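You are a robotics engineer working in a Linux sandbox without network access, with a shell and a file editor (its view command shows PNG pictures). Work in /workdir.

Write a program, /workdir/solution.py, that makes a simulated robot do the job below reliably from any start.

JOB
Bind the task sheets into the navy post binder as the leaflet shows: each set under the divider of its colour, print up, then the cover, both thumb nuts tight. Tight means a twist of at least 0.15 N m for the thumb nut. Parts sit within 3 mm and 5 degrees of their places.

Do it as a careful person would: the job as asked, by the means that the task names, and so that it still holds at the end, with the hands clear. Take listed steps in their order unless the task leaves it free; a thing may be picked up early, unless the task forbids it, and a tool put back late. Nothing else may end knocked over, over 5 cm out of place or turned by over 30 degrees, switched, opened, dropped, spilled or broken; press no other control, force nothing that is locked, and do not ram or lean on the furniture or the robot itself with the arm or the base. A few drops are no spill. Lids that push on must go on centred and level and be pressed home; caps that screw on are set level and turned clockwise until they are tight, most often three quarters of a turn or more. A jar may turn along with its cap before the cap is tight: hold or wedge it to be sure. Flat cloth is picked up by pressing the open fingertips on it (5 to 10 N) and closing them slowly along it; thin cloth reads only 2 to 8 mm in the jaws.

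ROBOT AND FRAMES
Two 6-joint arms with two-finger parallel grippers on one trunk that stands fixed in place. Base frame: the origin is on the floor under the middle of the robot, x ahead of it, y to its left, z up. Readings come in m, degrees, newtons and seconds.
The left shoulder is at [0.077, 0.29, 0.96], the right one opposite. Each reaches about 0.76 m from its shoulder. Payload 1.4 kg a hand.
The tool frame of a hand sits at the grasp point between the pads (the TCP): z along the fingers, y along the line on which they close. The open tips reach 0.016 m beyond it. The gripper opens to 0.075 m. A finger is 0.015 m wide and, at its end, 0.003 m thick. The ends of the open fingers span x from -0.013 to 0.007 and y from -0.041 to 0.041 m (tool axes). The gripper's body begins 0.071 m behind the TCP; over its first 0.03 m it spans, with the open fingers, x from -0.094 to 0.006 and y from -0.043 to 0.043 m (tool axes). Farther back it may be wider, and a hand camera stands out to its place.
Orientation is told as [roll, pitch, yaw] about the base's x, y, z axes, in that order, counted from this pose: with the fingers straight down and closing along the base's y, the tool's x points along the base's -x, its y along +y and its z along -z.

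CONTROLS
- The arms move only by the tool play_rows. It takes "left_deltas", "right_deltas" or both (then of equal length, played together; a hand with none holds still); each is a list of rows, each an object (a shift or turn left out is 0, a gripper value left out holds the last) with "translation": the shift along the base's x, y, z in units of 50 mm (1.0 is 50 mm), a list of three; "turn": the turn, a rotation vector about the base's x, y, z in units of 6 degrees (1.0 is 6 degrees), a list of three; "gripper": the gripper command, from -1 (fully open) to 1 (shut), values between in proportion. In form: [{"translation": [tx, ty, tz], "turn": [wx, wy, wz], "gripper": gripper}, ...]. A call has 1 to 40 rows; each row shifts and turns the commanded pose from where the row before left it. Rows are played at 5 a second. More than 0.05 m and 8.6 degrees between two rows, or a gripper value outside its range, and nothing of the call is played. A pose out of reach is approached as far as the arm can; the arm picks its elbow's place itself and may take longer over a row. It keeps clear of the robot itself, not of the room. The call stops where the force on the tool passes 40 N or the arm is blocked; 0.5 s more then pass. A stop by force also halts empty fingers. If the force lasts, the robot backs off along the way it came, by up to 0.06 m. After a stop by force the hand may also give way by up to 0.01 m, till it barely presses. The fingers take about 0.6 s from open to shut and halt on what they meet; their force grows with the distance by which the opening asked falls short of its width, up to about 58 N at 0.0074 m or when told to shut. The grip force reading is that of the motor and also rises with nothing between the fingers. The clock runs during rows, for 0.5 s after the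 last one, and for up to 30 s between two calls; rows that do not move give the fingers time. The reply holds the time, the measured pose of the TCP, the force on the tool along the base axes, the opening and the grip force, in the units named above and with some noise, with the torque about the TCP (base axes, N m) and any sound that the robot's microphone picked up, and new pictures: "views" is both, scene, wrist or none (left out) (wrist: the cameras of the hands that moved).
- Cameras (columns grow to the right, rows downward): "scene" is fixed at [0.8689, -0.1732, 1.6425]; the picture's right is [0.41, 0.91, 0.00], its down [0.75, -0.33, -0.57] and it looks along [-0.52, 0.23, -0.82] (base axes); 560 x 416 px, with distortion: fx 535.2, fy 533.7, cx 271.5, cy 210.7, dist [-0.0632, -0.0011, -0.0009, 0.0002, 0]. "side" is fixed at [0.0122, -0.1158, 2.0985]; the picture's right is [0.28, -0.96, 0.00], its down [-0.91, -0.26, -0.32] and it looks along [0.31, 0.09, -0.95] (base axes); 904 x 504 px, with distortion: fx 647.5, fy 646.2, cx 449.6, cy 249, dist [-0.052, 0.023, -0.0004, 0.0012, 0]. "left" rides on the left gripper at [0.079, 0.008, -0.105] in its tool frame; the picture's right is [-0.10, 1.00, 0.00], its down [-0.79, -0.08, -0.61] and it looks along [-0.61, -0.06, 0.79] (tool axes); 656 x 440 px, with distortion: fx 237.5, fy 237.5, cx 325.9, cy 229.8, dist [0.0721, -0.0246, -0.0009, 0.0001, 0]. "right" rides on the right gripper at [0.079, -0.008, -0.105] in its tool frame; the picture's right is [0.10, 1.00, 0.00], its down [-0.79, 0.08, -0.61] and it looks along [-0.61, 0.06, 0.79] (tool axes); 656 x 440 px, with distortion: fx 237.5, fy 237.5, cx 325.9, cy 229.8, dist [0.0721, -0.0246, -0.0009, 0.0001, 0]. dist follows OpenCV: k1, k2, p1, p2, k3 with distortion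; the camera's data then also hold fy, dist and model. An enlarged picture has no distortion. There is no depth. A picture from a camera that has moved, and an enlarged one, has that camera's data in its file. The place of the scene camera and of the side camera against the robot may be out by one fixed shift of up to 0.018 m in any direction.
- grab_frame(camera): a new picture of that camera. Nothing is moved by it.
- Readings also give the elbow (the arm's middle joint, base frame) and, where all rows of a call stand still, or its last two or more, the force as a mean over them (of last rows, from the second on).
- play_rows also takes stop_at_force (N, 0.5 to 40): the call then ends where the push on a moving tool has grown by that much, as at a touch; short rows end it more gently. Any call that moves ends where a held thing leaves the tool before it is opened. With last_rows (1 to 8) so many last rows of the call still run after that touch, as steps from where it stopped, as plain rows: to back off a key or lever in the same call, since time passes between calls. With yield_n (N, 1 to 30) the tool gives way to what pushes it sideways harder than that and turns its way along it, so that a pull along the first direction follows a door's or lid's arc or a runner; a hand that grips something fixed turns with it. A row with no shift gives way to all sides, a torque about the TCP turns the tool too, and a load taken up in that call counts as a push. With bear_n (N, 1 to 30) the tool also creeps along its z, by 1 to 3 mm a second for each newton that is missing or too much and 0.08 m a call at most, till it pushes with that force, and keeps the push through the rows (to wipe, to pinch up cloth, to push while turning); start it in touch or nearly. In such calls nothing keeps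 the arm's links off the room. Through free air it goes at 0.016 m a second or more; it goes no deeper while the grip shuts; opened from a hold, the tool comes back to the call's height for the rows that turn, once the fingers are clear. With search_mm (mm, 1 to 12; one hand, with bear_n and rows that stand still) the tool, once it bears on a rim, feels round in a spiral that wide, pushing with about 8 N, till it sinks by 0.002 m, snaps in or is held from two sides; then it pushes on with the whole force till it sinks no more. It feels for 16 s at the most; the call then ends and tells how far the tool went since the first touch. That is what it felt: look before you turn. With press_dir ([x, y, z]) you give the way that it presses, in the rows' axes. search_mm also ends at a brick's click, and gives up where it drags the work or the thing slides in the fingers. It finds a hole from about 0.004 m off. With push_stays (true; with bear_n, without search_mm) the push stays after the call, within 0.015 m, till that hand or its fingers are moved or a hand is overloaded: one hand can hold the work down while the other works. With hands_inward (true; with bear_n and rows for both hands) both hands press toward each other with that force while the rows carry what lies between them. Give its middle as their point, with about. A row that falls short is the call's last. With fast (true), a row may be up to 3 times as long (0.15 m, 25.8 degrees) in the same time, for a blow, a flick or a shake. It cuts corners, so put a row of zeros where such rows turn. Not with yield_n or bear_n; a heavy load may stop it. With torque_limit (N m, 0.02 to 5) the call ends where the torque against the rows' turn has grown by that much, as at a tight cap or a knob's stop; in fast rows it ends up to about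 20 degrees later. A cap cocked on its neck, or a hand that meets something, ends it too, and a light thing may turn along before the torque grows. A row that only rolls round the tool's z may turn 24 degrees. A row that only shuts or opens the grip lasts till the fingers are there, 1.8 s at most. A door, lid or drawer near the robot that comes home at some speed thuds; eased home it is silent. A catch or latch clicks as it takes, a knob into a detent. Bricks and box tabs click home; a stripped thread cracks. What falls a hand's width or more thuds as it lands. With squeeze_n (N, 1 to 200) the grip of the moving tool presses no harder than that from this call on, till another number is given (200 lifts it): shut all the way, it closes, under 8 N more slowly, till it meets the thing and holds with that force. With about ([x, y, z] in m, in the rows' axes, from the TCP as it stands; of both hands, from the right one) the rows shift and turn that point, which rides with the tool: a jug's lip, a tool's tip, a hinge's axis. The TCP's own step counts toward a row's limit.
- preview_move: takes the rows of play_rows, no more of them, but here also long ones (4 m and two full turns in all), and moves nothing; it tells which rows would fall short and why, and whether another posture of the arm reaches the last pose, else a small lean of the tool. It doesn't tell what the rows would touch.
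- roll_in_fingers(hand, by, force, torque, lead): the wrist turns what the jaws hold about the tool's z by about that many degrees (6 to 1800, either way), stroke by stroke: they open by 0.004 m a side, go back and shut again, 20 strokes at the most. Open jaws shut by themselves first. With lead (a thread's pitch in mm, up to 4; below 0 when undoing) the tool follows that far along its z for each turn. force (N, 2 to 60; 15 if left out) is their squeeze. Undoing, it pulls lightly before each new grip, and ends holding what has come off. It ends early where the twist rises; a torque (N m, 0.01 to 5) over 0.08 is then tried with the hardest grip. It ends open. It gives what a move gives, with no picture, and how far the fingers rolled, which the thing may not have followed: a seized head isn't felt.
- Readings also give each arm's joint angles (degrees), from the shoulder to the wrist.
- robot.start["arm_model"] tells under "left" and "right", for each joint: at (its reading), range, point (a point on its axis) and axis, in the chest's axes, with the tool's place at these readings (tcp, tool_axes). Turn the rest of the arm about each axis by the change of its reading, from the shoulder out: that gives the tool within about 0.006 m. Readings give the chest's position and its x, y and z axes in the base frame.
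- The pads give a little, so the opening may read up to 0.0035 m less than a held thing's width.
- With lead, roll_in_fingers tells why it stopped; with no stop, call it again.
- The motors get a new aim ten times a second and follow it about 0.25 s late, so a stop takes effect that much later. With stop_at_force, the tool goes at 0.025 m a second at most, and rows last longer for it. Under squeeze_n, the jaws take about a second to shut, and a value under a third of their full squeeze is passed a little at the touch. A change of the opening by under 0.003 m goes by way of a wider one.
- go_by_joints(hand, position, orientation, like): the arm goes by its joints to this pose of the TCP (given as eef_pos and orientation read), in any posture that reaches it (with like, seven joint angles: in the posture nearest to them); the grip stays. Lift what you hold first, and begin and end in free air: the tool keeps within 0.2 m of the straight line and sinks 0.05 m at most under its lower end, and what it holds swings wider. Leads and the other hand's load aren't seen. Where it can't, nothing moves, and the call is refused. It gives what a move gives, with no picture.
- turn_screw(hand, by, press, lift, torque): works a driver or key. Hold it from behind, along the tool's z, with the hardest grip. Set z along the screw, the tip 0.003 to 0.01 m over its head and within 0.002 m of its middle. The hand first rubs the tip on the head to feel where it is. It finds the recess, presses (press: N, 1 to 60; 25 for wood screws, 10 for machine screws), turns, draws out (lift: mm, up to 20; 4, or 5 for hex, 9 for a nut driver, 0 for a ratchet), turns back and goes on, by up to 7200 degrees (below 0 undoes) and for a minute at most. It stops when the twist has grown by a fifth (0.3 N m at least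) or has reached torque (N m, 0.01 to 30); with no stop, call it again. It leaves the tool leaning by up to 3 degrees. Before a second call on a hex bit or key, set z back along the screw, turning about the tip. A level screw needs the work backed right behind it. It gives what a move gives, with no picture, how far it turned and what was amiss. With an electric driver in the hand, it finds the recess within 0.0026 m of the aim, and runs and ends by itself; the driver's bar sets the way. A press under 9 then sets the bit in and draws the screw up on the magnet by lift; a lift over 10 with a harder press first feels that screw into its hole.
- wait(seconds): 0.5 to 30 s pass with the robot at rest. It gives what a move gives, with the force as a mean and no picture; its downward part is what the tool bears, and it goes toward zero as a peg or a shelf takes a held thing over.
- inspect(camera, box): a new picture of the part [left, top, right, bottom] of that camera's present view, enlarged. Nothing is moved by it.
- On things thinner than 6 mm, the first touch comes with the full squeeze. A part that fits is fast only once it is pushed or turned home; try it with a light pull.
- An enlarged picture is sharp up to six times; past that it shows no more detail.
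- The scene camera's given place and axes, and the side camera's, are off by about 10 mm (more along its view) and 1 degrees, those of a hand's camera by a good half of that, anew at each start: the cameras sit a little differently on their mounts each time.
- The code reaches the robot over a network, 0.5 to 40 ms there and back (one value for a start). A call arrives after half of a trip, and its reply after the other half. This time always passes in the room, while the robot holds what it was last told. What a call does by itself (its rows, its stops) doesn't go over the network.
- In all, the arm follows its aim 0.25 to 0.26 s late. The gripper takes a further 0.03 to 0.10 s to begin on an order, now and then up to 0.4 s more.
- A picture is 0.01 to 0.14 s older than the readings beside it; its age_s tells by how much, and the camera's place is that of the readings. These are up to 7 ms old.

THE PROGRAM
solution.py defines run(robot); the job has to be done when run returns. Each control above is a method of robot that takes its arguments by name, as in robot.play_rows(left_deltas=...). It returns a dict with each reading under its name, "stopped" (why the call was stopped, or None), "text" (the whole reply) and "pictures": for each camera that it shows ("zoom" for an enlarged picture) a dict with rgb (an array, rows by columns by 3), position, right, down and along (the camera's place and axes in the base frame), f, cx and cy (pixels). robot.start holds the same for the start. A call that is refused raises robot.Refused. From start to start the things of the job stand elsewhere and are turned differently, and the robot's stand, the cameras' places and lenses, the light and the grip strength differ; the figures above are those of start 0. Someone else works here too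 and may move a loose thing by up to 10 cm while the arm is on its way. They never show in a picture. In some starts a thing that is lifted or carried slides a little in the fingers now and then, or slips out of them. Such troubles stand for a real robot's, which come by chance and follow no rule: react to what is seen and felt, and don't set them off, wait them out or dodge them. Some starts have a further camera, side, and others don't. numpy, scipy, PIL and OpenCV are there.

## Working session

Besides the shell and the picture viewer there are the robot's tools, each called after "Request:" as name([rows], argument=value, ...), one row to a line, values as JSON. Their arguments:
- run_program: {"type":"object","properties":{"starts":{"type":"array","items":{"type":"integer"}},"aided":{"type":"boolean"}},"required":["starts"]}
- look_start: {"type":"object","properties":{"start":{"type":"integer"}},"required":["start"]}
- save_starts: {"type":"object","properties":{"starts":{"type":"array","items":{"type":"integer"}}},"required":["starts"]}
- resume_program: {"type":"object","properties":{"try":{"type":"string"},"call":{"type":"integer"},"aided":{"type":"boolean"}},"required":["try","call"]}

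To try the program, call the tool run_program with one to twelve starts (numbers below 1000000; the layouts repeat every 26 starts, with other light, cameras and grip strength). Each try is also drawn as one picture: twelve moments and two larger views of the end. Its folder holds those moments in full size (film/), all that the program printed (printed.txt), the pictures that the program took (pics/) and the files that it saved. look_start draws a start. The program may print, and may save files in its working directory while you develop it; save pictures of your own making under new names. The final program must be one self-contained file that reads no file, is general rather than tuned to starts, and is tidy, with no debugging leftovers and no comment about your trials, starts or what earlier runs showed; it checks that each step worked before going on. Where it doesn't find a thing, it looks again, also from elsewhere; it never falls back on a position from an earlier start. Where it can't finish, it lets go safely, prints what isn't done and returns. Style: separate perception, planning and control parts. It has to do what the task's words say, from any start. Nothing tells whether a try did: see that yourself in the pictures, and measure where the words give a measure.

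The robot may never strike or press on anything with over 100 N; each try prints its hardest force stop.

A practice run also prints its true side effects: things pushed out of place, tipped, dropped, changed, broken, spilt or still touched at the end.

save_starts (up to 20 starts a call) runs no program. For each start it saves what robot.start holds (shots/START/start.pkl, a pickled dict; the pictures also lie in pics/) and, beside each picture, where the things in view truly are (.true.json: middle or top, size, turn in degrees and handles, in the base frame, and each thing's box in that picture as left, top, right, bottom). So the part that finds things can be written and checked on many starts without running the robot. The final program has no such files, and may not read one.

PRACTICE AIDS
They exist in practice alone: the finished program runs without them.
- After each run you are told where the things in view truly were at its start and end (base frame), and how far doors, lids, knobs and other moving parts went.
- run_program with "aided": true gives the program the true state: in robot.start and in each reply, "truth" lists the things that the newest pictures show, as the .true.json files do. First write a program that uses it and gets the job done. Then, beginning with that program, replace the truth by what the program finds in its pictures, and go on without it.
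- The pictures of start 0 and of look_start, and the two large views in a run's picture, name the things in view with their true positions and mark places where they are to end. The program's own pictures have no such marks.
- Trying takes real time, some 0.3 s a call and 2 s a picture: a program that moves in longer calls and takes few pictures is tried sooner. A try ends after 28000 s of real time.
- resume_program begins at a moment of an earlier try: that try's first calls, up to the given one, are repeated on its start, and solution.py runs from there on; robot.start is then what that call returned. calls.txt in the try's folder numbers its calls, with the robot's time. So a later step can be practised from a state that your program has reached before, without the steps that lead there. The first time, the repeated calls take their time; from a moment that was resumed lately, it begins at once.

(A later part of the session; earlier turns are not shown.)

```bash
cd /workdir && ls runs | tail -30 && wc -l dev/src/*.py && cat dev/t_exp.py && cat dev/hook.py
```

```text
016_start2
017_start2
018_start27
018_start30
019_start100
019_start101
019_start102
019_start103
019_start104
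019_start105
019_start106
019_start107
019_start108
019_start109
019_start110
019_start111
020_start112
020_start113
020_start114
020_start115
020_start116
020_start117
020_start118
020_start119
020_start120
020_start121
020_start122
020_start123
021_start100
022_start100
   209 dev/src/00_head.py
   133 dev/src/10_kin.py
   205 dev/src/20_est.py
   343 dev/src/30_vision.py
   162 dev/src/40_search.py
   241 dev/src/45_eyes.py
   128 dev/src/50_plan.py
   201 dev/src/55_task.py
   119 dev/src/60_ctl.py
   529 dev/src/70_job.py
  2270 total

def truth(job,name,tag):
    LOG['truth'].pop(name,None); job.eyes.robot.grab_frame(camera='scene'); t=LOG['truth'].get(name,[{}])[-1]
    r=LOG['reply']; _print(tag,{k:t.get(k) for k in ('centre','yaw','tilt')},'open',r['left_opening'],'F',r['left_ft_force'],'grip',r['left_grip_force'],'tip',(move(job.left.pose,[0,0,TIP_Z])*1e3).round(1))
def run(robot):
    job=restore(Spy(robot),'/workdir/runs/019_start100',108); sc=job.scene; eyes=job.eyes; L=job.left; sheet=SHEETS[2]
    job.right.open(0.03); job.right.rise(0.03); job.right.go_to(REST['right'])
    job.look_at(L,eyes.hint(sheet.name),distance=0.3); _print('found',eyes.find_fallen('left',sheet),fmt(sc.pose(sheet.name))); truth(job,sheet.name,'start')
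    def flat(): S=sc.pose(sheet.name); return on_desk(*S[:2,3],yaw_of(S))
    # corner pinch
    c=0.018/np.sqrt(2); spot=move(flat(),[sheet.spine+c,-0.105+c,0]); yaw=yaw_of(flat())+np.pi/4
    pose=upright(*spot,wrap(2*yaw)/2)@shift(0,0,-TIP_Z)
    L.open(0.062); L.go_to(shift(0,0,0.05)@pose); _print(eyes.sheet('left',sheet,eyes.look('left')),fmt(sc.pose(sheet.name)))
    spot=move(flat(),[sheet.spine+c,-0.105+c,sc.pose(sheet.name)[2,3]-DESK_Z-sheet.thickness/2]); pose=upright(*spot,wrap(2*yaw)/2)@shift(0,0,-TIP_Z)
    L.slide(shift(0,0,0.008)@pose); L.settle(shift(0,0,0.008)@pose); L.slide(shift(0,0,-0.003)@pose,speed=0.02); truth(job,sheet.name,'down')
    L.play([{'gripper':1.0}],squeeze_n=10); truth(job,sheet.name,'pinched'); eyes.look('left')
    _print(L.try_slide(shift(0,0,0.04)@pose,speed=0.03)); truth(job,sheet.name,'lifted'); eyes.look('left')
    _print(L.try_slide(shift(0,0,0.08)@pose,speed=0.03)); truth(job,sheet.name,'lifted')
    L.try_slide(shift(0,0,0.004)@pose); L.open(0.062); L.rise(0.05)
    job.look_at(L,(sc.pose(sheet.name)@sheet.middle)[:3,3],distance=0.3); _print('found',eyes.find_fallen('left',sheet),fmt(sc.pose(sheet.name))); truth(job,sheet.name,'after')
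    # drag from above
    pose=upright(*move(sc.pose(sheet.name)@sheet.middle,[0,0,sheet.thickness/2]),0)@shift(0,0,-TIP_Z)
    L.go_to(shift(0,0,0.04)@pose); L.slide(shift(0,0,0.006)@pose); L.slide(shift(0,0,-0.005)@pose,speed=0.02); truth(job,sheet.name,'pressed')
    L.slide(shift(0,0.035,0)@L.pose,speed=0.03); truth(job,sheet.name,'dragged')
    L.slide(L.pose@turn(0,0,20*DEG),speed=0.03); truth(job,sheet.name,'turned')
    L.rise(0.05)
# ---- development only ----
import sys, os, pickle, time
np.set_printoptions(linewidth=200, suppress=True, precision=2)
def fmt(T): s = to_step(T); return np.r_[s[:3] * 1e3, s[3:] / DEG].round(1)
LOG = dict(n=0, truth={}, calls=0, clock=0.0, depth=0)
_print = print
def say(*a):
    with open('log.txt', 'a') as f: _print(f"{LOG['calls']:4d} {LOG['clock']:6.1f} " + ' ' * LOG['depth'], *a, file=f)
def print(*a): _print(*a); say('PRINT', *a)
def overlay(pic, shape, pose, screen):
    im = (255 * (pic.rgb[..., ::-1] / 255.) ** (1 / 1.3)).astype(np.uint8).copy()
    p = Probe(pic, shape, pose, screen, 6)
    if p.count:
        f, s = p.nearest(np.zeros(p.count), 1.2)
        for u, ff, ss in zip(p.pixels, f, s):
            cv2.circle(im, tuple((u * 16).astype(int)), 9, (0, 255, 0) if abs(ff) < 1.2 and ss > 0.06 else (0, 0, 255), -1, cv2.LINE_AA, 4)
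    return im
_fit, _measure = fit_shape, Eyes.measure
def fit_shape(pictures, shape, guess, cov, screen, *a, **k):
    f = _fit(pictures, shape, guess, cov, screen, *a, **k); LOG['last'] = (pictures, shape, guess, cov, screen, f); LOG.setdefault('first', (guess, cov)); return f
def pack(pictures): return [dict(rgb=p.rgb.astype(np.uint8), f=p.focal[0], fy=p.focal[1], cx=p.centre[0], cy=p.centre[1], dist=p.distortion) for p in pictures]
def state_of(scene):
    return (scene.__dict__ | {'belief': None, 'filed': [s.name for s in scene.filed], 'fallen': [s.name for s in scene.fallen]}, scene.belief.__dict__ | {'arms': None})
def measure(self, hand, name, *a, **k):
    LOG.pop('first', None); before = self.scene.pose(name, hand + ' camera'); state = pickle.dumps(state_of(self.scene))
    seen = _measure(self, hand, name, *a, **k); pictures, shape, guess, cov, screen, f = LOG['last']; n = LOG['n'] = LOG['n'] + 1
    say(f'm{n} {hand} {name}: {bool(seen)} {f.share:.2f} {f.strength:.2f} {f.count} d', fmt(inverse(before) @ f.pose))
    os.makedirs('m', exist_ok=True)
    cv2.imwrite(f'm/{n}.jpg', np.hstack([np.pad(overlay(p, shape, f.pose, screen), ((0, 80), (0, 0), (0, 0)))[:440] for p in pictures]), [1, 85])
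    if not seen or KEEP_ALL:
        pickle.dump(dict(hand=hand, name=name, pics=pack(pictures), wood=pictures[0].wood, guess=LOG['first'][0], cov=LOG['first'][1], screen=(screen.boxes, screen.centres, screen.radii), pose=f.pose, seen=seen, share=f.share, state=state), open(f'm/{n}.pkl', 'wb'))
    return seen
Eyes.measure = measure
KEEP_ALL = False
LIMIT = 1500
class Spy:
    def __init__(s, robot): s.robot = robot; s.start = robot.start; s.Refused = robot.Refused; s.note(robot.start)
    def note(s, r):
        LOG['clock'] = r.get('clock', LOG['clock']); LOG['reply'] = r if 'left_eef_pos' in r else LOG.get('reply')
        for t in r.get('truth') or []: LOG['truth'].setdefault(t['name'], []).append(t)
    def __getattr__(s, k):
        def call(**a):
            r = getattr(s.robot, k)(**a); LOG['calls'] += 1; s.note(r)
            if LOG['clock'] > LIMIT: raise RuntimeError('limit')
            if r.get('stopped'): say('STOP', k, r['stopped'][:200])
            if r.get('sound'): say('SOUND', r['sound'])
            return r
        return call
def short(x): return tuple(map(short, x)) if isinstance(x, tuple) else round(float(x), 3) if isinstance(x, float) else 'pic' if isinstance(x, Picture) else getattr(x, 'name', None) or (np.round(x, 3).tolist() if isinstance(x, np.ndarray) and x.size <= 3 else '.' if isinstance(x, (np.ndarray, list)) else x)
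def trace(cls, name, after=None):
    f = getattr(cls, name)
    def g(self, *a, **k):
        say('>', name, *map(short, a)); LOG['depth'] += 1
        try:
            r = f(self, *a, **k)
            if r is not None or after: say('=', short(r), after(self, *a) if after else '')
            return r
        except Trouble as t: say('!', t); raise
        finally: LOG['depth'] -= 1
    g.__name__ = name; setattr(cls, name, g)
for _n in [n for n in vars(Job) if not n.startswith('_') and n not in 'do persist rest undone hole_miss nut_miss steer see_binder see_held_nut see_holes see_screwed_nut'.split()]: trace(Job, _n)
for _n in 'find_sorter find_binder hint'.split(): trace(Eyes, _n)
_find_nuts = Eyes.find_nuts
def find_nuts(self, *a, **k):
    for n in _find_nuts(self, *a, **k): say('found', n, fmt(self.scene.pose(n))[:3], 'tilt', round(np.arccos(self.scene.pose(n)[2, 2]) / DEG)); yield n
Eyes.find_nuts = find_nuts
trace(Eyes, 'desk')
trace(Hand, 'shut', lambda h, *a: f'{h.name} {h.opening * 1e3:.1f}')
_hole_miss, _nut_miss = Job.hole_miss, Job.nut_miss
def hole_miss(self, sheet): m = _hole_miss(self, sheet); say('holes', (m * 1e3).round(1).tolist(), 'F', LOG['reply']['right_ft_force']); return m
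def nut_miss(self, name, post): m = _nut_miss(self, name, post); say('nut', (m * 1e3).round(1), 'F', LOG['reply']['left_ft_force'], 'T', LOG['reply']['left_wrist_torque']); return m
Job.hole_miss, Job.nut_miss = hole_miss, nut_miss
def snapshot(job, name):
    os.makedirs('snap', exist_ok=True)
    if not os.path.exists('snap/start.pkl'): pickle.dump(dict(job.eyes.robot.start), open('snap/start.pkl', 'wb'))
    pickle.dump((*state_of(job.scene), job.eyes.wood, {h: x.command for h, x in job.hands.items()}, LOG['calls'], LOG['n'], {k: v for k, v in job.__dict__.items() if k not in 'scene belief eyes hands left right'.split()}), open(f"snap/{LOG['calls']}.pkl", 'wb')); say('snap', name)
def restore(robot, folder, call):
    sc, b, wood, hands, LOG['calls'], LOG['n'], more = pickle.load(open(f'{folder}/snap/{call}.pkl', 'rb')); now = robot.start; robot.start = pickle.load(open(f'{folder}/snap/start.pkl', 'rb')); job = Job(robot)
    job.belief.__dict__.update({k: v for k, v in b.items() if k != 'arms'}); job.scene.__dict__.update({k: v for k, v in sc.items() if k != 'belief'}); job.scene.filed = [s for s in SHEETS if s.name in sc['filed']]; job.scene.fallen = [s for s in SHEETS if s.name in sc.get('fallen', ())]; job.eyes.wood = wood; job.__dict__.update(more)
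    for h, c in hands.items(): job.hands[h].command = c
    if 'left_eef_pos' in now: job.belief.take_readings(now)
    return job
def snapping(cls, name):
    f = getattr(cls, name)
    def g(self, *a, **k): snapshot(self, name); return f(self, *a, **k)
    g.__name__ = name; setattr(cls, name, g)
for _n in 'bind_sheet fasten tighten seat_nut finish'.split(): snapping(Job, _n)
_run = run
def run(robot):
    try: _run(Spy(robot))
    except Exception:
        import traceback; say(traceback.format_exc()); _print(traceback.format_exc().splitlines()[-1])
    _print('calls', LOG['calls'], 'clock', LOG['clock'])
```

```bash
cd /workdir && ls runs/022_start100 runs/021_start100 && cat runs/022_start100/printed.txt | tail -30 && tail -30 runs/022_start100/calls.txt && cat runs/022_start100/log.txt | tail -40
```

```text
runs/021_start100:
calls.txt
film
film.png
log.txt
pics
printed.txt
solution.py

runs/022_start100:
calls.txt
film
film.png
printed.txt
solution.py
Traceback (most recent call last):
  File "solution.py", line 2372, in run
    job.right.open(0.03); job.right.rise(0.03); job.right.go_to(REST['right'])
                                                ~~~~~~~~~~~~~~~^^^^^^^^^^^^^^^
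  File "solution.py", line 1697, in go_to
    self.travel(joints)
    ~~~~~~~~~~~^^^^^^^^
  File "solution.py", line 1691, in travel
    raise Trouble(f"the {self.name} arm did not get through: {stopped or 'it fell short'}")
<run_path>.Trouble: the right arm did not get through: it fell short
82 119.7 s inspect
83 122.7 s play_rows
84 122.8 s grab_frame
85 122.8 s inspect
86 123.8 s play_rows
87 124.5 s play_rows
88 125.2 s play_rows
89 126.0 s play_rows
90 126.7 s play_rows
91 127.4 s play_rows
92 128.2 s play_rows
93 128.9 s play_rows
94 128.9 s grab_frame
95 129.0 s inspect
96 130.1 s play_rows
97 134.1 s play_rows
98 135.3 s play_rows
99 135.3 s grab_frame
100 135.4 s inspect
101 136.5 s play_rows
102 141.8 s play_rows
103 141.8 s grab_frame
104 143.6 s play_rows
105 145.3 s play_rows
106 146.3 s play_rows
107 151.7 s play_rows
108 159.7 s play_rows
109 160.6 s play_rows
110 161.8 s play_rows
111 168.7 s play_rowscat: runs/022_start100/log.txt: No such file or directory
```

```bash
cd /workdir && cat dev/src/00_head.py dev/src/10_kin.py dev/src/20_est.py
```

```text
"""Binds the task sheets into the navy post binder.

The left hand turns the binder by one of its posts so that it faces the right arm, then holds
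its camera over the posts. The right hand takes each sheet from the sorter, brings its holes
over the posts under that camera and lowers it. The left hand screws on the thumb nuts.

Parts: the work, geometry, kinematics, estimation, perception, planning, control, the job.
Lengths are in metres, angles in radians, poses are 4 x 4 matrices.
"""
import itertools
from contextlib import suppress
from dataclasses import dataclass

import cv2
import numpy as np
from scipy.ndimage import gaussian_filter1d
from scipy.spatial.transform import Rotation

MM = 1e-3
DEG = np.pi / 180
HANDS = ("left", "right")
OTHER = {"left": "right", "right": "left"}


class Trouble(Exception):
    """A step did not work."""


class Slipped(Trouble):
    """What a hand carried has left its fingers."""


# =============================================================================================
# The work
#
# A sheet's frame lies midway between its holes, in its middle plane: x to the fore edge, y to
# the top of the page, z out of the print. The binder's frame has the same axes and lies on the
# desk between the posts. The sorter's frame lies on the desk under its middle, x along the slots.
# =============================================================================================

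DESK_Z = 0.75
PLATE = (np.array([-0.018, -0.110, 0.0]), np.array([0.152, 0.110, 0.0033]))
POSTS = np.array([[0.0, -0.04, 0.0], [0.0, 0.04, 0.0]])
POST_RADIUS, POST_TOP = 0.0025, 0.0344
POST_BOX = np.array([[-POST_RADIUS, -POST_RADIUS, 0], [POST_RADIUS, POST_RADIUS, POST_TOP]])
THREAD_FOOT, TIP_RADIUS = 0.0254, 0.0015     # the bright end of a post, and its flat top
HOLE_RADIUS = 0.00325
NUT_RADIUS, NUT_HEIGHT = 0.0125, 0.014
NUT_FACE, NUT_HUB, NUT_BORE = 0.0121, 0.0075, 0.00284   # radii
NUT_WHEEL = 0.010                            # the height of the knurled wheel, which stands on the hub
NUT_BOX = (-np.array([NUT_RADIUS, NUT_RADIUS, NUT_HEIGHT / 2]), np.array([NUT_RADIUS, NUT_RADIUS, NUT_HEIGHT / 2]))
SORTER_BASE = (np.array([-0.105, -0.135, 0.0]), np.array([0.105, 0.135, 0.006]))
SORTER_WALLS = (np.array([-0.062, -0.122, 0.0]), np.array([0.062, 0.078, 0.052]))
BEAM = (np.array([-0.2, -0.43, 0.0]), np.array([0.16, 0.43, 0.89]))   # carries the arms
BEAM_SLAB = (np.array([-0.2, -0.43, 0.82]), BEAM[1])
REAR_TOP = 1.02     # the leaflet


@dataclass(frozen=True)
class Sheet:
    name: str
    colour: str
    slot: float             # across the sorter
    thickness: float
    spine: float = -0.012   # x of the two long edges
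    fore: float = 0.136
    half_length: float = 0.105
    tab: tuple = ()         # y from, y to

    @property
    def body(self):
        half = self.thickness / 2
        return (np.array([self.spine, -self.half_length, -half]),
                np.array([self.fore, self.half_length, half]))

    @property
    def middle(self):
        return shift((self.spine + self.fore) / 2, 0, 0)

    @property
    def boxes(self):
        if not self.tab:
            return [self.body]
        half = self.thickness / 2
        return [self.body, (np.array([self.fore, self.tab[0], -half]),
                            np.array([self.fore + 0.014, self.tab[1], half]))]

    @property
    def in_sorter(self):
        """Its pose in the sorter: spine down, print to the left."""
        axes = np.array([[0.0, 1.0, 0.0], [0.0, 0.0, 1.0], [1.0, 0.0, 0.0]])
        return frame(axes, [0.0, self.slot, SORTER_BASE[1][2] - self.spine])


# In the order of the leaflet, from the bottom up.
SHEETS = (
    Sheet("yellow task sheet set", "pale yellow", -0.0230, 0.0045),
    Sheet("yellow divider", "yellow", -0.1150, 0.002, tab=(-0.10, -0.04)),
    Sheet("pink task sheet set", "pale pink", -0.0850, 0.0045),
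    Sheet("pink divider", "pink", 0.0710, 0.002, tab=(-0.03, 0.03)),
    Sheet("blue task sheet set", "pale blue", 0.0390, 0.0045),
    Sheet("blue divider", "blue", -0.0530, 0.002, tab=(0.04, 0.10)),
    Sheet("navy binder cover", "navy", 0.0080, 0.003, spine=-0.018, fore=0.152, half_length=0.110),
)


SHEET_NAMED = {sheet.name: sheet for sheet in SHEETS}


def stack_top(count):
    """Height over the desk of the binder with so many sheets in it."""
    return PLATE[1][2] + sum(sheet.thickness for sheet in SHEETS[:count])


def bound_pose(index):
    """Pose of a bound sheet in the binder's frame."""
    return shift(0, 0, stack_top(index) + SHEETS[index].thickness / 2)


# =============================================================================================
# Geometry
# =============================================================================================

def frame(axes=None, origin=(0.0, 0.0, 0.0)):
    pose = np.eye(4)
    if axes is not None:
        pose[:3, :3] = axes
    pose[:3, 3] = origin
    return pose


def shift(x, y, z):
    return frame(None, (x, y, z))


def turn(x, y, z):
    """The turn given by a rotation vector."""
    return frame(cv2.Rodrigues(np.array([x, y, z], float))[0])


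def on_desk(x, y, yaw):
    return shift(x, y, DESK_Z) @ turn(0, 0, yaw)


def inverse(pose):
    return frame(pose[:3, :3].T, -pose[:3, :3].T @ pose[:3, 3])


def to_pose(step):
    """A shift and a rotation vector, six numbers, as a pose."""
    return shift(*step[:3]) @ turn(*step[3:])


def to_step(pose):
    return np.r_[pose[:3, 3], Rotation.from_matrix(pose[:3, :3]).as_rotvec()]


def move(pose, points):
    return np.asarray(points) @ pose[:3, :3].T + pose[:3, 3]


def yaw_of(pose):
    return np.arctan2(pose[1, 0], pose[0, 0])


def wrap(angle):
    return (angle + np.pi) % (2 * np.pi) - np.pi


def unit(vectors):
    return vectors / np.maximum(np.linalg.norm(vectors, axis=-1, keepdims=True), 1e-12)


def corners(box):
    return np.array(list(itertools.product(*zip(*box))))


def box_distance(points, pose, box):
    """Distance of points from a box, below zero inside it."""
    local = move(inverse(pose), points)
    beyond = np.maximum(box[0] - local, local - box[1])
    return np.linalg.norm(np.maximum(beyond, 0), axis=-1) + np.minimum(beyond.max(-1), 0)


def between(start, end, share):
    """A pose on the straight way from one to another."""
    twist = Rotation.from_matrix(end[:3, :3] @ start[:3, :3].T).as_rotvec()
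    return frame(turn(*share * twist)[:3, :3] @ start[:3, :3], start[:3, 3] + share * (end[:3, 3] - start[:3, 3]))


def grid(*axes):
    return np.stack(np.meshgrid(*axes, indexing="ij"), -1).reshape(-1, len(axes))


def outline(box, margin=0.0, counts=(8, 10)):
    """Points (x, y) round a box as seen from above."""
    low, high = box[0][:2] - margin, box[1][:2] + margin
    shares = grid(*(np.linspace(0, 1, count) for count in counts))
    return low + (high - low) * shares[np.abs(shares - 0.5).max(1) == 0.5]


PLATE_MIDDLE = shift(*(PLATE[0] + PLATE[1]) / 2 * [1, 1, 0])


def spread(shift_sigma, turn_sigma):
    """Six standard deviations of a pose, each triple given whole or as one number."""
    return np.r_[np.broadcast_to(shift_sigma, 3), np.broadcast_to(turn_sigma, 3)]


# =============================================================================================
# Kinematics
# =============================================================================================

FINGERS_DOWN = frame(np.diag([-1.0, 1.0, -1.0]))
MOVING_JOINTS = [0, 1, 3, 4, 5, 6]
FULL_OPENING = 0.075
TIP_Z = 0.016           # the fingertips, along the tool's z
ROLL_AXIS_X = -0.044    # the last joint's axis, along the tool's x
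WRIST_Z = -0.185        # where the last two axes meet, along the tool's z
LINK_MASSES = np.array([1.4, 1.0, 0.45, 0.4, 0.7])
JOINT_GIVE = np.array([0.0, 0.055, 0.055, 0.6, 0.9, 0.0]) * DEG   # per N m


def read_pose(reply, hand):
    axes = Rotation.from_euler("xyz", reply[f"{hand}_orientation"], degrees=True).as_matrix()
    return frame(axes, reply[f"{hand}_eef_pos"]) @ FINGERS_DOWN


def read_joints(reply, hand):
    return np.array(reply[f"{hand}_joint angles"])[MOVING_JOINTS] * DEG


class Arm:
    """The chain of one arm, as robot.start describes it."""

    def __init__(self, start, hand):
        model = start["arm_model"][hand]
        chest = frame(Rotation.from_matrix(np.array(start["chest axes"]).T).as_matrix(), start["chest position"])
        self.zero = np.array(model["at"])[MOVING_JOINTS] * DEG
        self.limits = np.array(model["range"])[MOVING_JOINTS] * DEG
        self.points = move(chest, np.array(model["point"])[MOVING_JOINTS])
        self.axes = unit(np.array(model["axis"])[MOVING_JOINTS]) @ chest[:3, :3].T
        self.tool = chest @ frame(Rotation.from_matrix(np.array(model["tool_axes"]).T).as_matrix(), model["tcp"])
        self.cross = np.array([np.cross(np.eye(3), axis) for axis in self.axes])

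    def chain(self, joints):
        """Tool poses, joint points and joint axes for one set of joint angles or many."""
        angle = (np.asarray(joints) - self.zero)[..., None, None]
        steps = np.zeros(angle.shape[:-2] + (4, 4))
        turns = np.eye(3) + np.sin(angle) * self.cross + (1 - np.cos(angle)) * (self.cross @ self.cross)
        steps[..., :3, :3] = turns
        steps[..., :3, 3] = self.points - (turns @ self.points[..., None])[..., 0]
        steps[..., 3, 3] = 1
        for i in range(1, 6):
            steps[..., i, :, :] = steps[..., i - 1, :, :] @ steps[..., i, :, :]
        points = (steps[..., :3, :3] @ self.points[..., None])[..., 0] + steps[..., :3, 3]
        axes = (steps[..., :3, :3] @ self.axes[..., None])[..., 0]
        return steps[..., 5, :, :] @ self.tool, points, axes

    def forward(self, joints):
        return self.chain(joints)[0]

    def sag(self, joints):
        """How far the arm's weight bends the joints beyond what the motors read."""
        tool, points, axes = self.chain(joints)
        centres = np.array([(points[1] + points[2]) / 2, (points[2] + points[3]) / 2, points[4], points[5],
                            move(tool, [ROLL_AXIS_X, 0, -0.11])])
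        lever = centres[None] - points[:, None]
        torque = 9.81 * LINK_MASSES * (lever[..., 0] * axes[:, 1:2] - lever[..., 1] * axes[:, 0:1])
        return JOINT_GIVE * np.triu(torque, -1).sum(1)

    def slack(self, joints, margin):
        """The least distance of a joint from its limits, less a margin."""
        return (np.minimum(joints - self.limits[:, 0], self.limits[:, 1] - joints) - margin).min(-1)

    def solve(self, pose, near=None):
        """Joint angles for a tool pose, elbow up, or None if it is too far. Limits are not checked."""
        joints = self._first_guess(pose) if near is None else np.array(near, float)
        for _ in range(25):
            tool, points, axes = self.chain(joints)
            twist = cv2.Rodrigues(pose[:3, :3] @ tool[:3, :3].T)[0].ravel()
            error = np.r_[pose[:3, 3] - tool[:3, 3], 0.2 * twist]
            if np.linalg.norm(error) < 2e-5:
                return joints
            jacobian = np.vstack([np.cross(axes, tool[:3, 3] - points).T, 0.2 * axes.T])
            step = np.linalg.solve(jacobian.T @ jacobian + 1e-5 * np.eye(6), jacobian.T @ error)
            joints = joints + step * min(1.0, 0.4 / np.abs(step).max())
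        return None

    def _first_guess(self, pose):
        """Face the wrist point, then set the three wrist joints one after the other."""
        def angle(a, b, axis):
            return np.arctan2(np.cross(a, b) @ axis, a @ b - (a @ axis) * (b @ axis))

        wrist = [ROLL_AXIS_X, 0, WRIST_Z]
        joints = np.r_[self.zero[0], np.array([50, 90, 0, 90, 0]) * DEG]
        joints[0] += angle(move(self.tool, wrist) - self.points[0], move(pose, wrist) - self.points[0], self.axes[0])
        for joint, column in ((3, 2), (4, 2), (5, 0)):
            tool, _, axes = self.chain(joints)
            joints[joint] += angle(tool[:3, column], pose[:3, column], axes[joint])
        return joints


def hand_balls(opening):
    """Balls (x, y, z, radius) that cover the gripper, in the tool's frame; the camera is apart."""
    balls = [(ROLL_AXIS_X, 0, z, 0.031) for z in (-0.115, -0.14, -0.165, -0.19)]
    balls += [(x, y, -0.086, 0.015) for x in (-0.082, -0.057, -0.032, -0.007) for y in (-0.031, 0, 0.031)]
    for side in (-1, 1):
        for z, thickness, width in ((0.013, 0.004, 0.010), (0.005, 0.006, 0.016), (-0.005, 0.010, 0.022),
                                    (-0.017, 0.015, 0.028), (-0.032, 0.021, 0.038), (-0.048, 0.028, 0.055),
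                                    (-0.062, 0.032, 0.085)):
            radius = thickness / 2
            for x in np.linspace(0.005 - radius, min(0.005 - radius, 0.005 - width + radius), 3):
                balls.append((x, side * (opening / 2 + radius), z, radius))
    return np.array(balls)


CAMERA_BALLS = np.array([(0.086, 0, -0.114, 0.022), (0.05, 0, -0.125, 0.012), (0.015, 0, -0.135, 0.012)])


def sheet_balls(box, pose):
    points = grid(np.linspace(box[0][0], box[1][0], 8), np.linspace(box[0][1], box[1][1], 10), [0.0])
    return np.c_[move(pose, points), np.full(len(points), 3 * MM)]


def arm_balls(arm, joints, opening, load=None, camera=True):
    """Centres and radii of balls that cover an arm, and a load given in its tool's frame."""
    tool, points, axes = arm.chain(joints)
    local = np.vstack([hand_balls(opening)] + [CAMERA_BALLS] * camera + ([] if load is None else [load]))
    centres = local[:, :3] @ np.swapaxes(tool[..., :3, :3], -1, -2) + tool[..., None, :3, 3]
    shoulder, elbow, wrist, motor = (points[..., i, :] for i in (1, 2, 3, 4))
    along = unit(wrist - elbow)
    bend = elbow + 0.06 * np.cross(along, axes[..., 2, :])
    links = [(shoulder + (elbow - shoulder) * s, 0.04) for s in (0.25, 0.45, 0.65, 0.85)]
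    links += [(elbow, 0.05), (bend, 0.045), (wrist, 0.042), ((wrist + motor) / 2, 0.035)]
    links += [(bend + (wrist - bend) * s, 0.034) for s in (0.2, 0.36, 0.52, 0.68, 0.84)]
    joint = tool[..., :3, :3] @ np.array([ROLL_AXIS_X, 0, WRIST_Z]) + tool[..., :3, 3]
    links += [(joint + unit(motor - joint) * 0.055, 0.042)]
    return (np.concatenate([np.stack([c for c, _ in links], -2), centres], -2),
            np.r_[[r for _, r in links], local[:, 3]])


# =============================================================================================
# Estimation
# =============================================================================================

ON_DESK = spread((0.0, 0.0, 0.2 * MM), (0.1 * DEG, 0.1 * DEG, 0.0))
IN_SLOT = spread((0.5 * MM, 1 * MM, 1 * MM), (0.1 * DEG, 0.7 * DEG, 0.1 * DEG))
MOUNT_ERROR = spread((3.7 * MM, 3.7 * MM, 7 * MM), 0.4 * DEG)
STAND_ERROR = spread(12 * MM, 0.8 * DEG)
JOINT_OFFSET = np.array([1.3, 1.0, 1.2, 2.2, 2.2, 2.2]) * DEG
JOINT_PLAY = np.array([0.2, 0.2, 0.25, 0.4, 0.4, 0.4]) * DEG


def lying(shift_sigma, yaw_sigma):
    """Standard deviations of the pose of a thing that lies on the desk."""
    return ON_DESK + spread((shift_sigma, shift_sigma, 0), (0, 0, yaw_sigma))


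class Belief:
    """Where the hands, their cameras and the things truly are: one Kalman filter.

    Each arm has fixed joint offsets and a play that changes as it moves. Cameras and things are
    frames that hang on a hand, on another thing or on the base, each with six unknowns.
    """

    def __init__(self, start):
        self.arms = {hand: Arm(start, hand) for hand in HANDS}
        self.joints, self.sag, self.opening, self.blocks, self.frames = {}, {}, {}, {}, {}
        self.state, self.covariance = np.zeros(0), np.zeros((0, 0))
        for hand in HANDS:
            self._reset(f"{hand} offset", JOINT_OFFSET)
            self._reset(f"{hand} play", JOINT_PLAY)
        for camera, seen in start["pictures"].items():
            pose = frame(Rotation.from_matrix(np.c_[seen["right"], seen["down"], seen["along"]]).as_matrix(),
                         seen["position"])
            if camera in HANDS:
                self.place(f"{camera} camera", inverse(read_pose(start, camera)) @ pose, MOUNT_ERROR, camera)
            else:
                self.place(f"{camera} camera", pose, STAND_ERROR)
        self.take_readings(start)

    def _reset(self, name, sigmas):
        if name not in self.blocks:
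            self.blocks[name] = slice(len(self.state), len(self.state) + 6)
            self.state, self.covariance = np.pad(self.state, (0, 6)), np.pad(self.covariance, (0, 6))
        block = self.blocks[name]
        self.state[block] = self.covariance[block, :] = self.covariance[:, block] = 0
        self.loosen(name, sigmas)

    def loosen(self, name, sigmas):
        block = self.blocks[name]
        self.covariance[block, block] += np.diag(np.square(sigmas))

    def place(self, name, pose, sigmas, parent=None):
        """Start a frame afresh, at a pose relative to its parent."""
        self._reset(name, sigmas)
        self.frames[name] = parent, pose

    def hang(self, name, parent, sigmas):
        """Make a frame ride on another parent from now on, where it stands."""
        self.place(name, self.pose(name, parent), sigmas, parent)

    def take_readings(self, reply):
        for hand, arm in self.arms.items():
            self.opening[hand] = reply[f"{hand}_opening"]
            joints = arm.solve(read_pose(reply, hand), read_joints(reply, hand))
            joints = read_joints(reply, hand) if joints is None else joints
            travel = np.abs(joints - self.joints.get(hand, joints + np.pi)).max()
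            if travel < 0.08 * DEG:
                continue
            self.joints[hand], self.sag[hand] = joints, arm.sag(joints)
            kept = np.exp(-0.02 - travel / (25 * DEG))
            block = self.blocks[f"{hand} play"]
            self.state[block] *= kept
            self.covariance[block, :] *= kept
            self.covariance[:, block] *= kept
            self.loosen(f"{hand} play", JOINT_PLAY * np.sqrt(1 - kept ** 2))

    def true_joints(self, hand, state=None):
        state = self.state if state is None else state
        return (self.joints[hand] + self.sag[hand]
                + state[self.blocks[f"{hand} offset"]] + state[self.blocks[f"{hand} play"]])

    def motor_joints(self, hand, true_joints):
        """What the motors have to read for the joints to truly stand so."""
        error = self.state[self.blocks[f"{hand} offset"]] + self.state[self.blocks[f"{hand} play"]]
        return true_joints - error - self.arms[hand].sag(true_joints - error)

    def pose(self, name, within=None, state=None):
        """The pose of a hand's tool, a camera or a thing, in the base frame or within another."""
        state = self.state if state is None else state
        if name in self.arms:
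            pose = self.arms[name].forward(self.true_joints(name, state))
        else:
            parent, pose = self.frames[name]
            pose = pose @ to_pose(state[self.blocks[name]])
            if parent:
                pose = self.pose(parent, None, state) @ pose
        return inverse(self.pose(within, None, state)) @ pose if within else pose

    def _lineage(self, name):
        if name in self.arms:
            return {f"{name} offset", f"{name} play"}
        return {name} | self._lineage(self.frames[name][0]) if name else set()

    def _jacobian(self, name, within, state):
        back = inverse(self.pose(name, within, state))
        jacobian = np.zeros((6, len(state)))
        for block in self._lineage(name) ^ self._lineage(within):
            for i in range(self.blocks[block].start, self.blocks[block].stop):
                nudged = state.copy()
                nudged[i] += 1e-5
                change = back @ self.pose(name, within, nudged)
                jacobian[:, i] = np.r_[change[:3, 3], change[2, 1], change[0, 2], change[1, 0]] / 1e-5
        return jacobian

    def doubt(self, name, within=None):
        """Covariance of pose(name, within), in the axes of the named frame."""
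        jacobian = self._jacobian(name, within, self.state)
        return jacobian @ self.covariance @ jacobian.T

    def observe(self, name, within, pose, information):
        """Take in a measured relative pose, with its information matrix."""
        floor = np.diag(spread(0.1 * MM, 0.04 * DEG) ** 2)
        information = information @ np.linalg.inv(np.eye(6) + floor @ information)
        values, vectors = np.linalg.eigh((information + information.T) / 2)
        root = np.sqrt(np.maximum(values, 0))[:, None] * vectors.T
        state = self.state
        for _ in range(3):
            jacobian = root @ self._jacobian(name, within, state)
            miss = root @ to_step(inverse(self.pose(name, within, state)) @ pose) + jacobian @ (state - self.state)
            gain = self.covariance @ jacobian.T @ np.linalg.inv(jacobian @ self.covariance @ jacobian.T + np.eye(6))
            state = self.state + gain @ miss
        self.state = state
        self.covariance -= gain @ jacobian @ self.covariance
        self.covariance = (self.covariance + self.covariance.T) / 2


class Scene:
    """The belief, the state of the job and the solids that follow from both."""

    def __init__(self, start):
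        self.belief = Belief(start)
        self.filed = list(SHEETS)            # sheets in the sorter
        self.fallen = []                     # sheets that have been seen lying elsewhere
        self.bound = 0                       # sheets in the binder
        self.nuts = []                       # names of the nuts found
        self.screwed = {}                    # for the index of a post, the nut that is on it
        self.held = dict.fromkeys(HANDS)     # name of what each hand carries
        self.front, self.back = 0.2, 0.5     # x of the desk's near edge and of the things at its rear

    def pose(self, name, within=None):
        return self.belief.pose(name, within)

    def knows(self, name):
        return name in self.belief.frames

    def loose_nuts(self):
        return [name for name in self.nuts if name not in self.screwed.values()]

    def support(self, point):
        """The height of the level surface under a point."""
        for name in ("binder", "sorter"):
            if self.knows(name):
                low, high = self.boxes(name)[0]
                local = move(inverse(self.pose(name)), point)
                if ((low < local) & (local < high))[:2].all():
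                    return DESK_Z + high[2]
        return DESK_Z

    def boxes(self, name):
        """The boxes that make up a thing, in its own frame."""
        if name == "sorter":
            return [SORTER_BASE, SORTER_WALLS]
        if name == "binder":
            return [(PLATE[0], np.r_[PLATE[1][:2], stack_top(self.bound)])] + [POST_BOX + post for post in POSTS]
        if name in self.nuts:
            return [NUT_BOX]
        return SHEET_NAMED[name].boxes

    def solids(self, without=()):
        """Poses and boxes of the furniture and of the things that no hand carries."""
        room = {"desk": (np.array([0.1, -1, 0]), np.array([1.5, 1.5, DESK_Z])), "beam": BEAM,
                "rear": (np.array([self.back, -1, 0]), np.array([1.5, 1.5, REAR_TOP]))}
        if not self.knows("sorter"):
            room["unseen"] = (np.array([0.25, -0.4, 0]), np.array([1.5, 0.3, 0.93]))
        names = ["sorter", "binder"] + [sheet.name for sheet in self.filed + self.fallen] + self.nuts
        names = [name for name in names if self.knows(name) and name not in (*without, *self.held.values())]
        return ([(np.eye(4), box) for name, box in room.items() if name not in without]
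                + [(self.pose(name), box) for name in names for box in self.boxes(name)])

    def load(self, hand):
        """Balls that cover what a hand carries, in its tool's frame."""
        name = self.held[hand]
        if name is None:
            return None
        if name in self.nuts:
            return np.array([np.r_[self.pose(name, hand)[:3, 3], NUT_RADIUS]])
        return sheet_balls(self.boxes(name)[0], self.pose(name, hand))

    def balls(self, hand, camera=True, load=True):
        belief = self.belief
        return arm_balls(belief.arms[hand], belief.true_joints(hand), belief.opening[hand],
                         self.load(hand) if load else None, camera)
```

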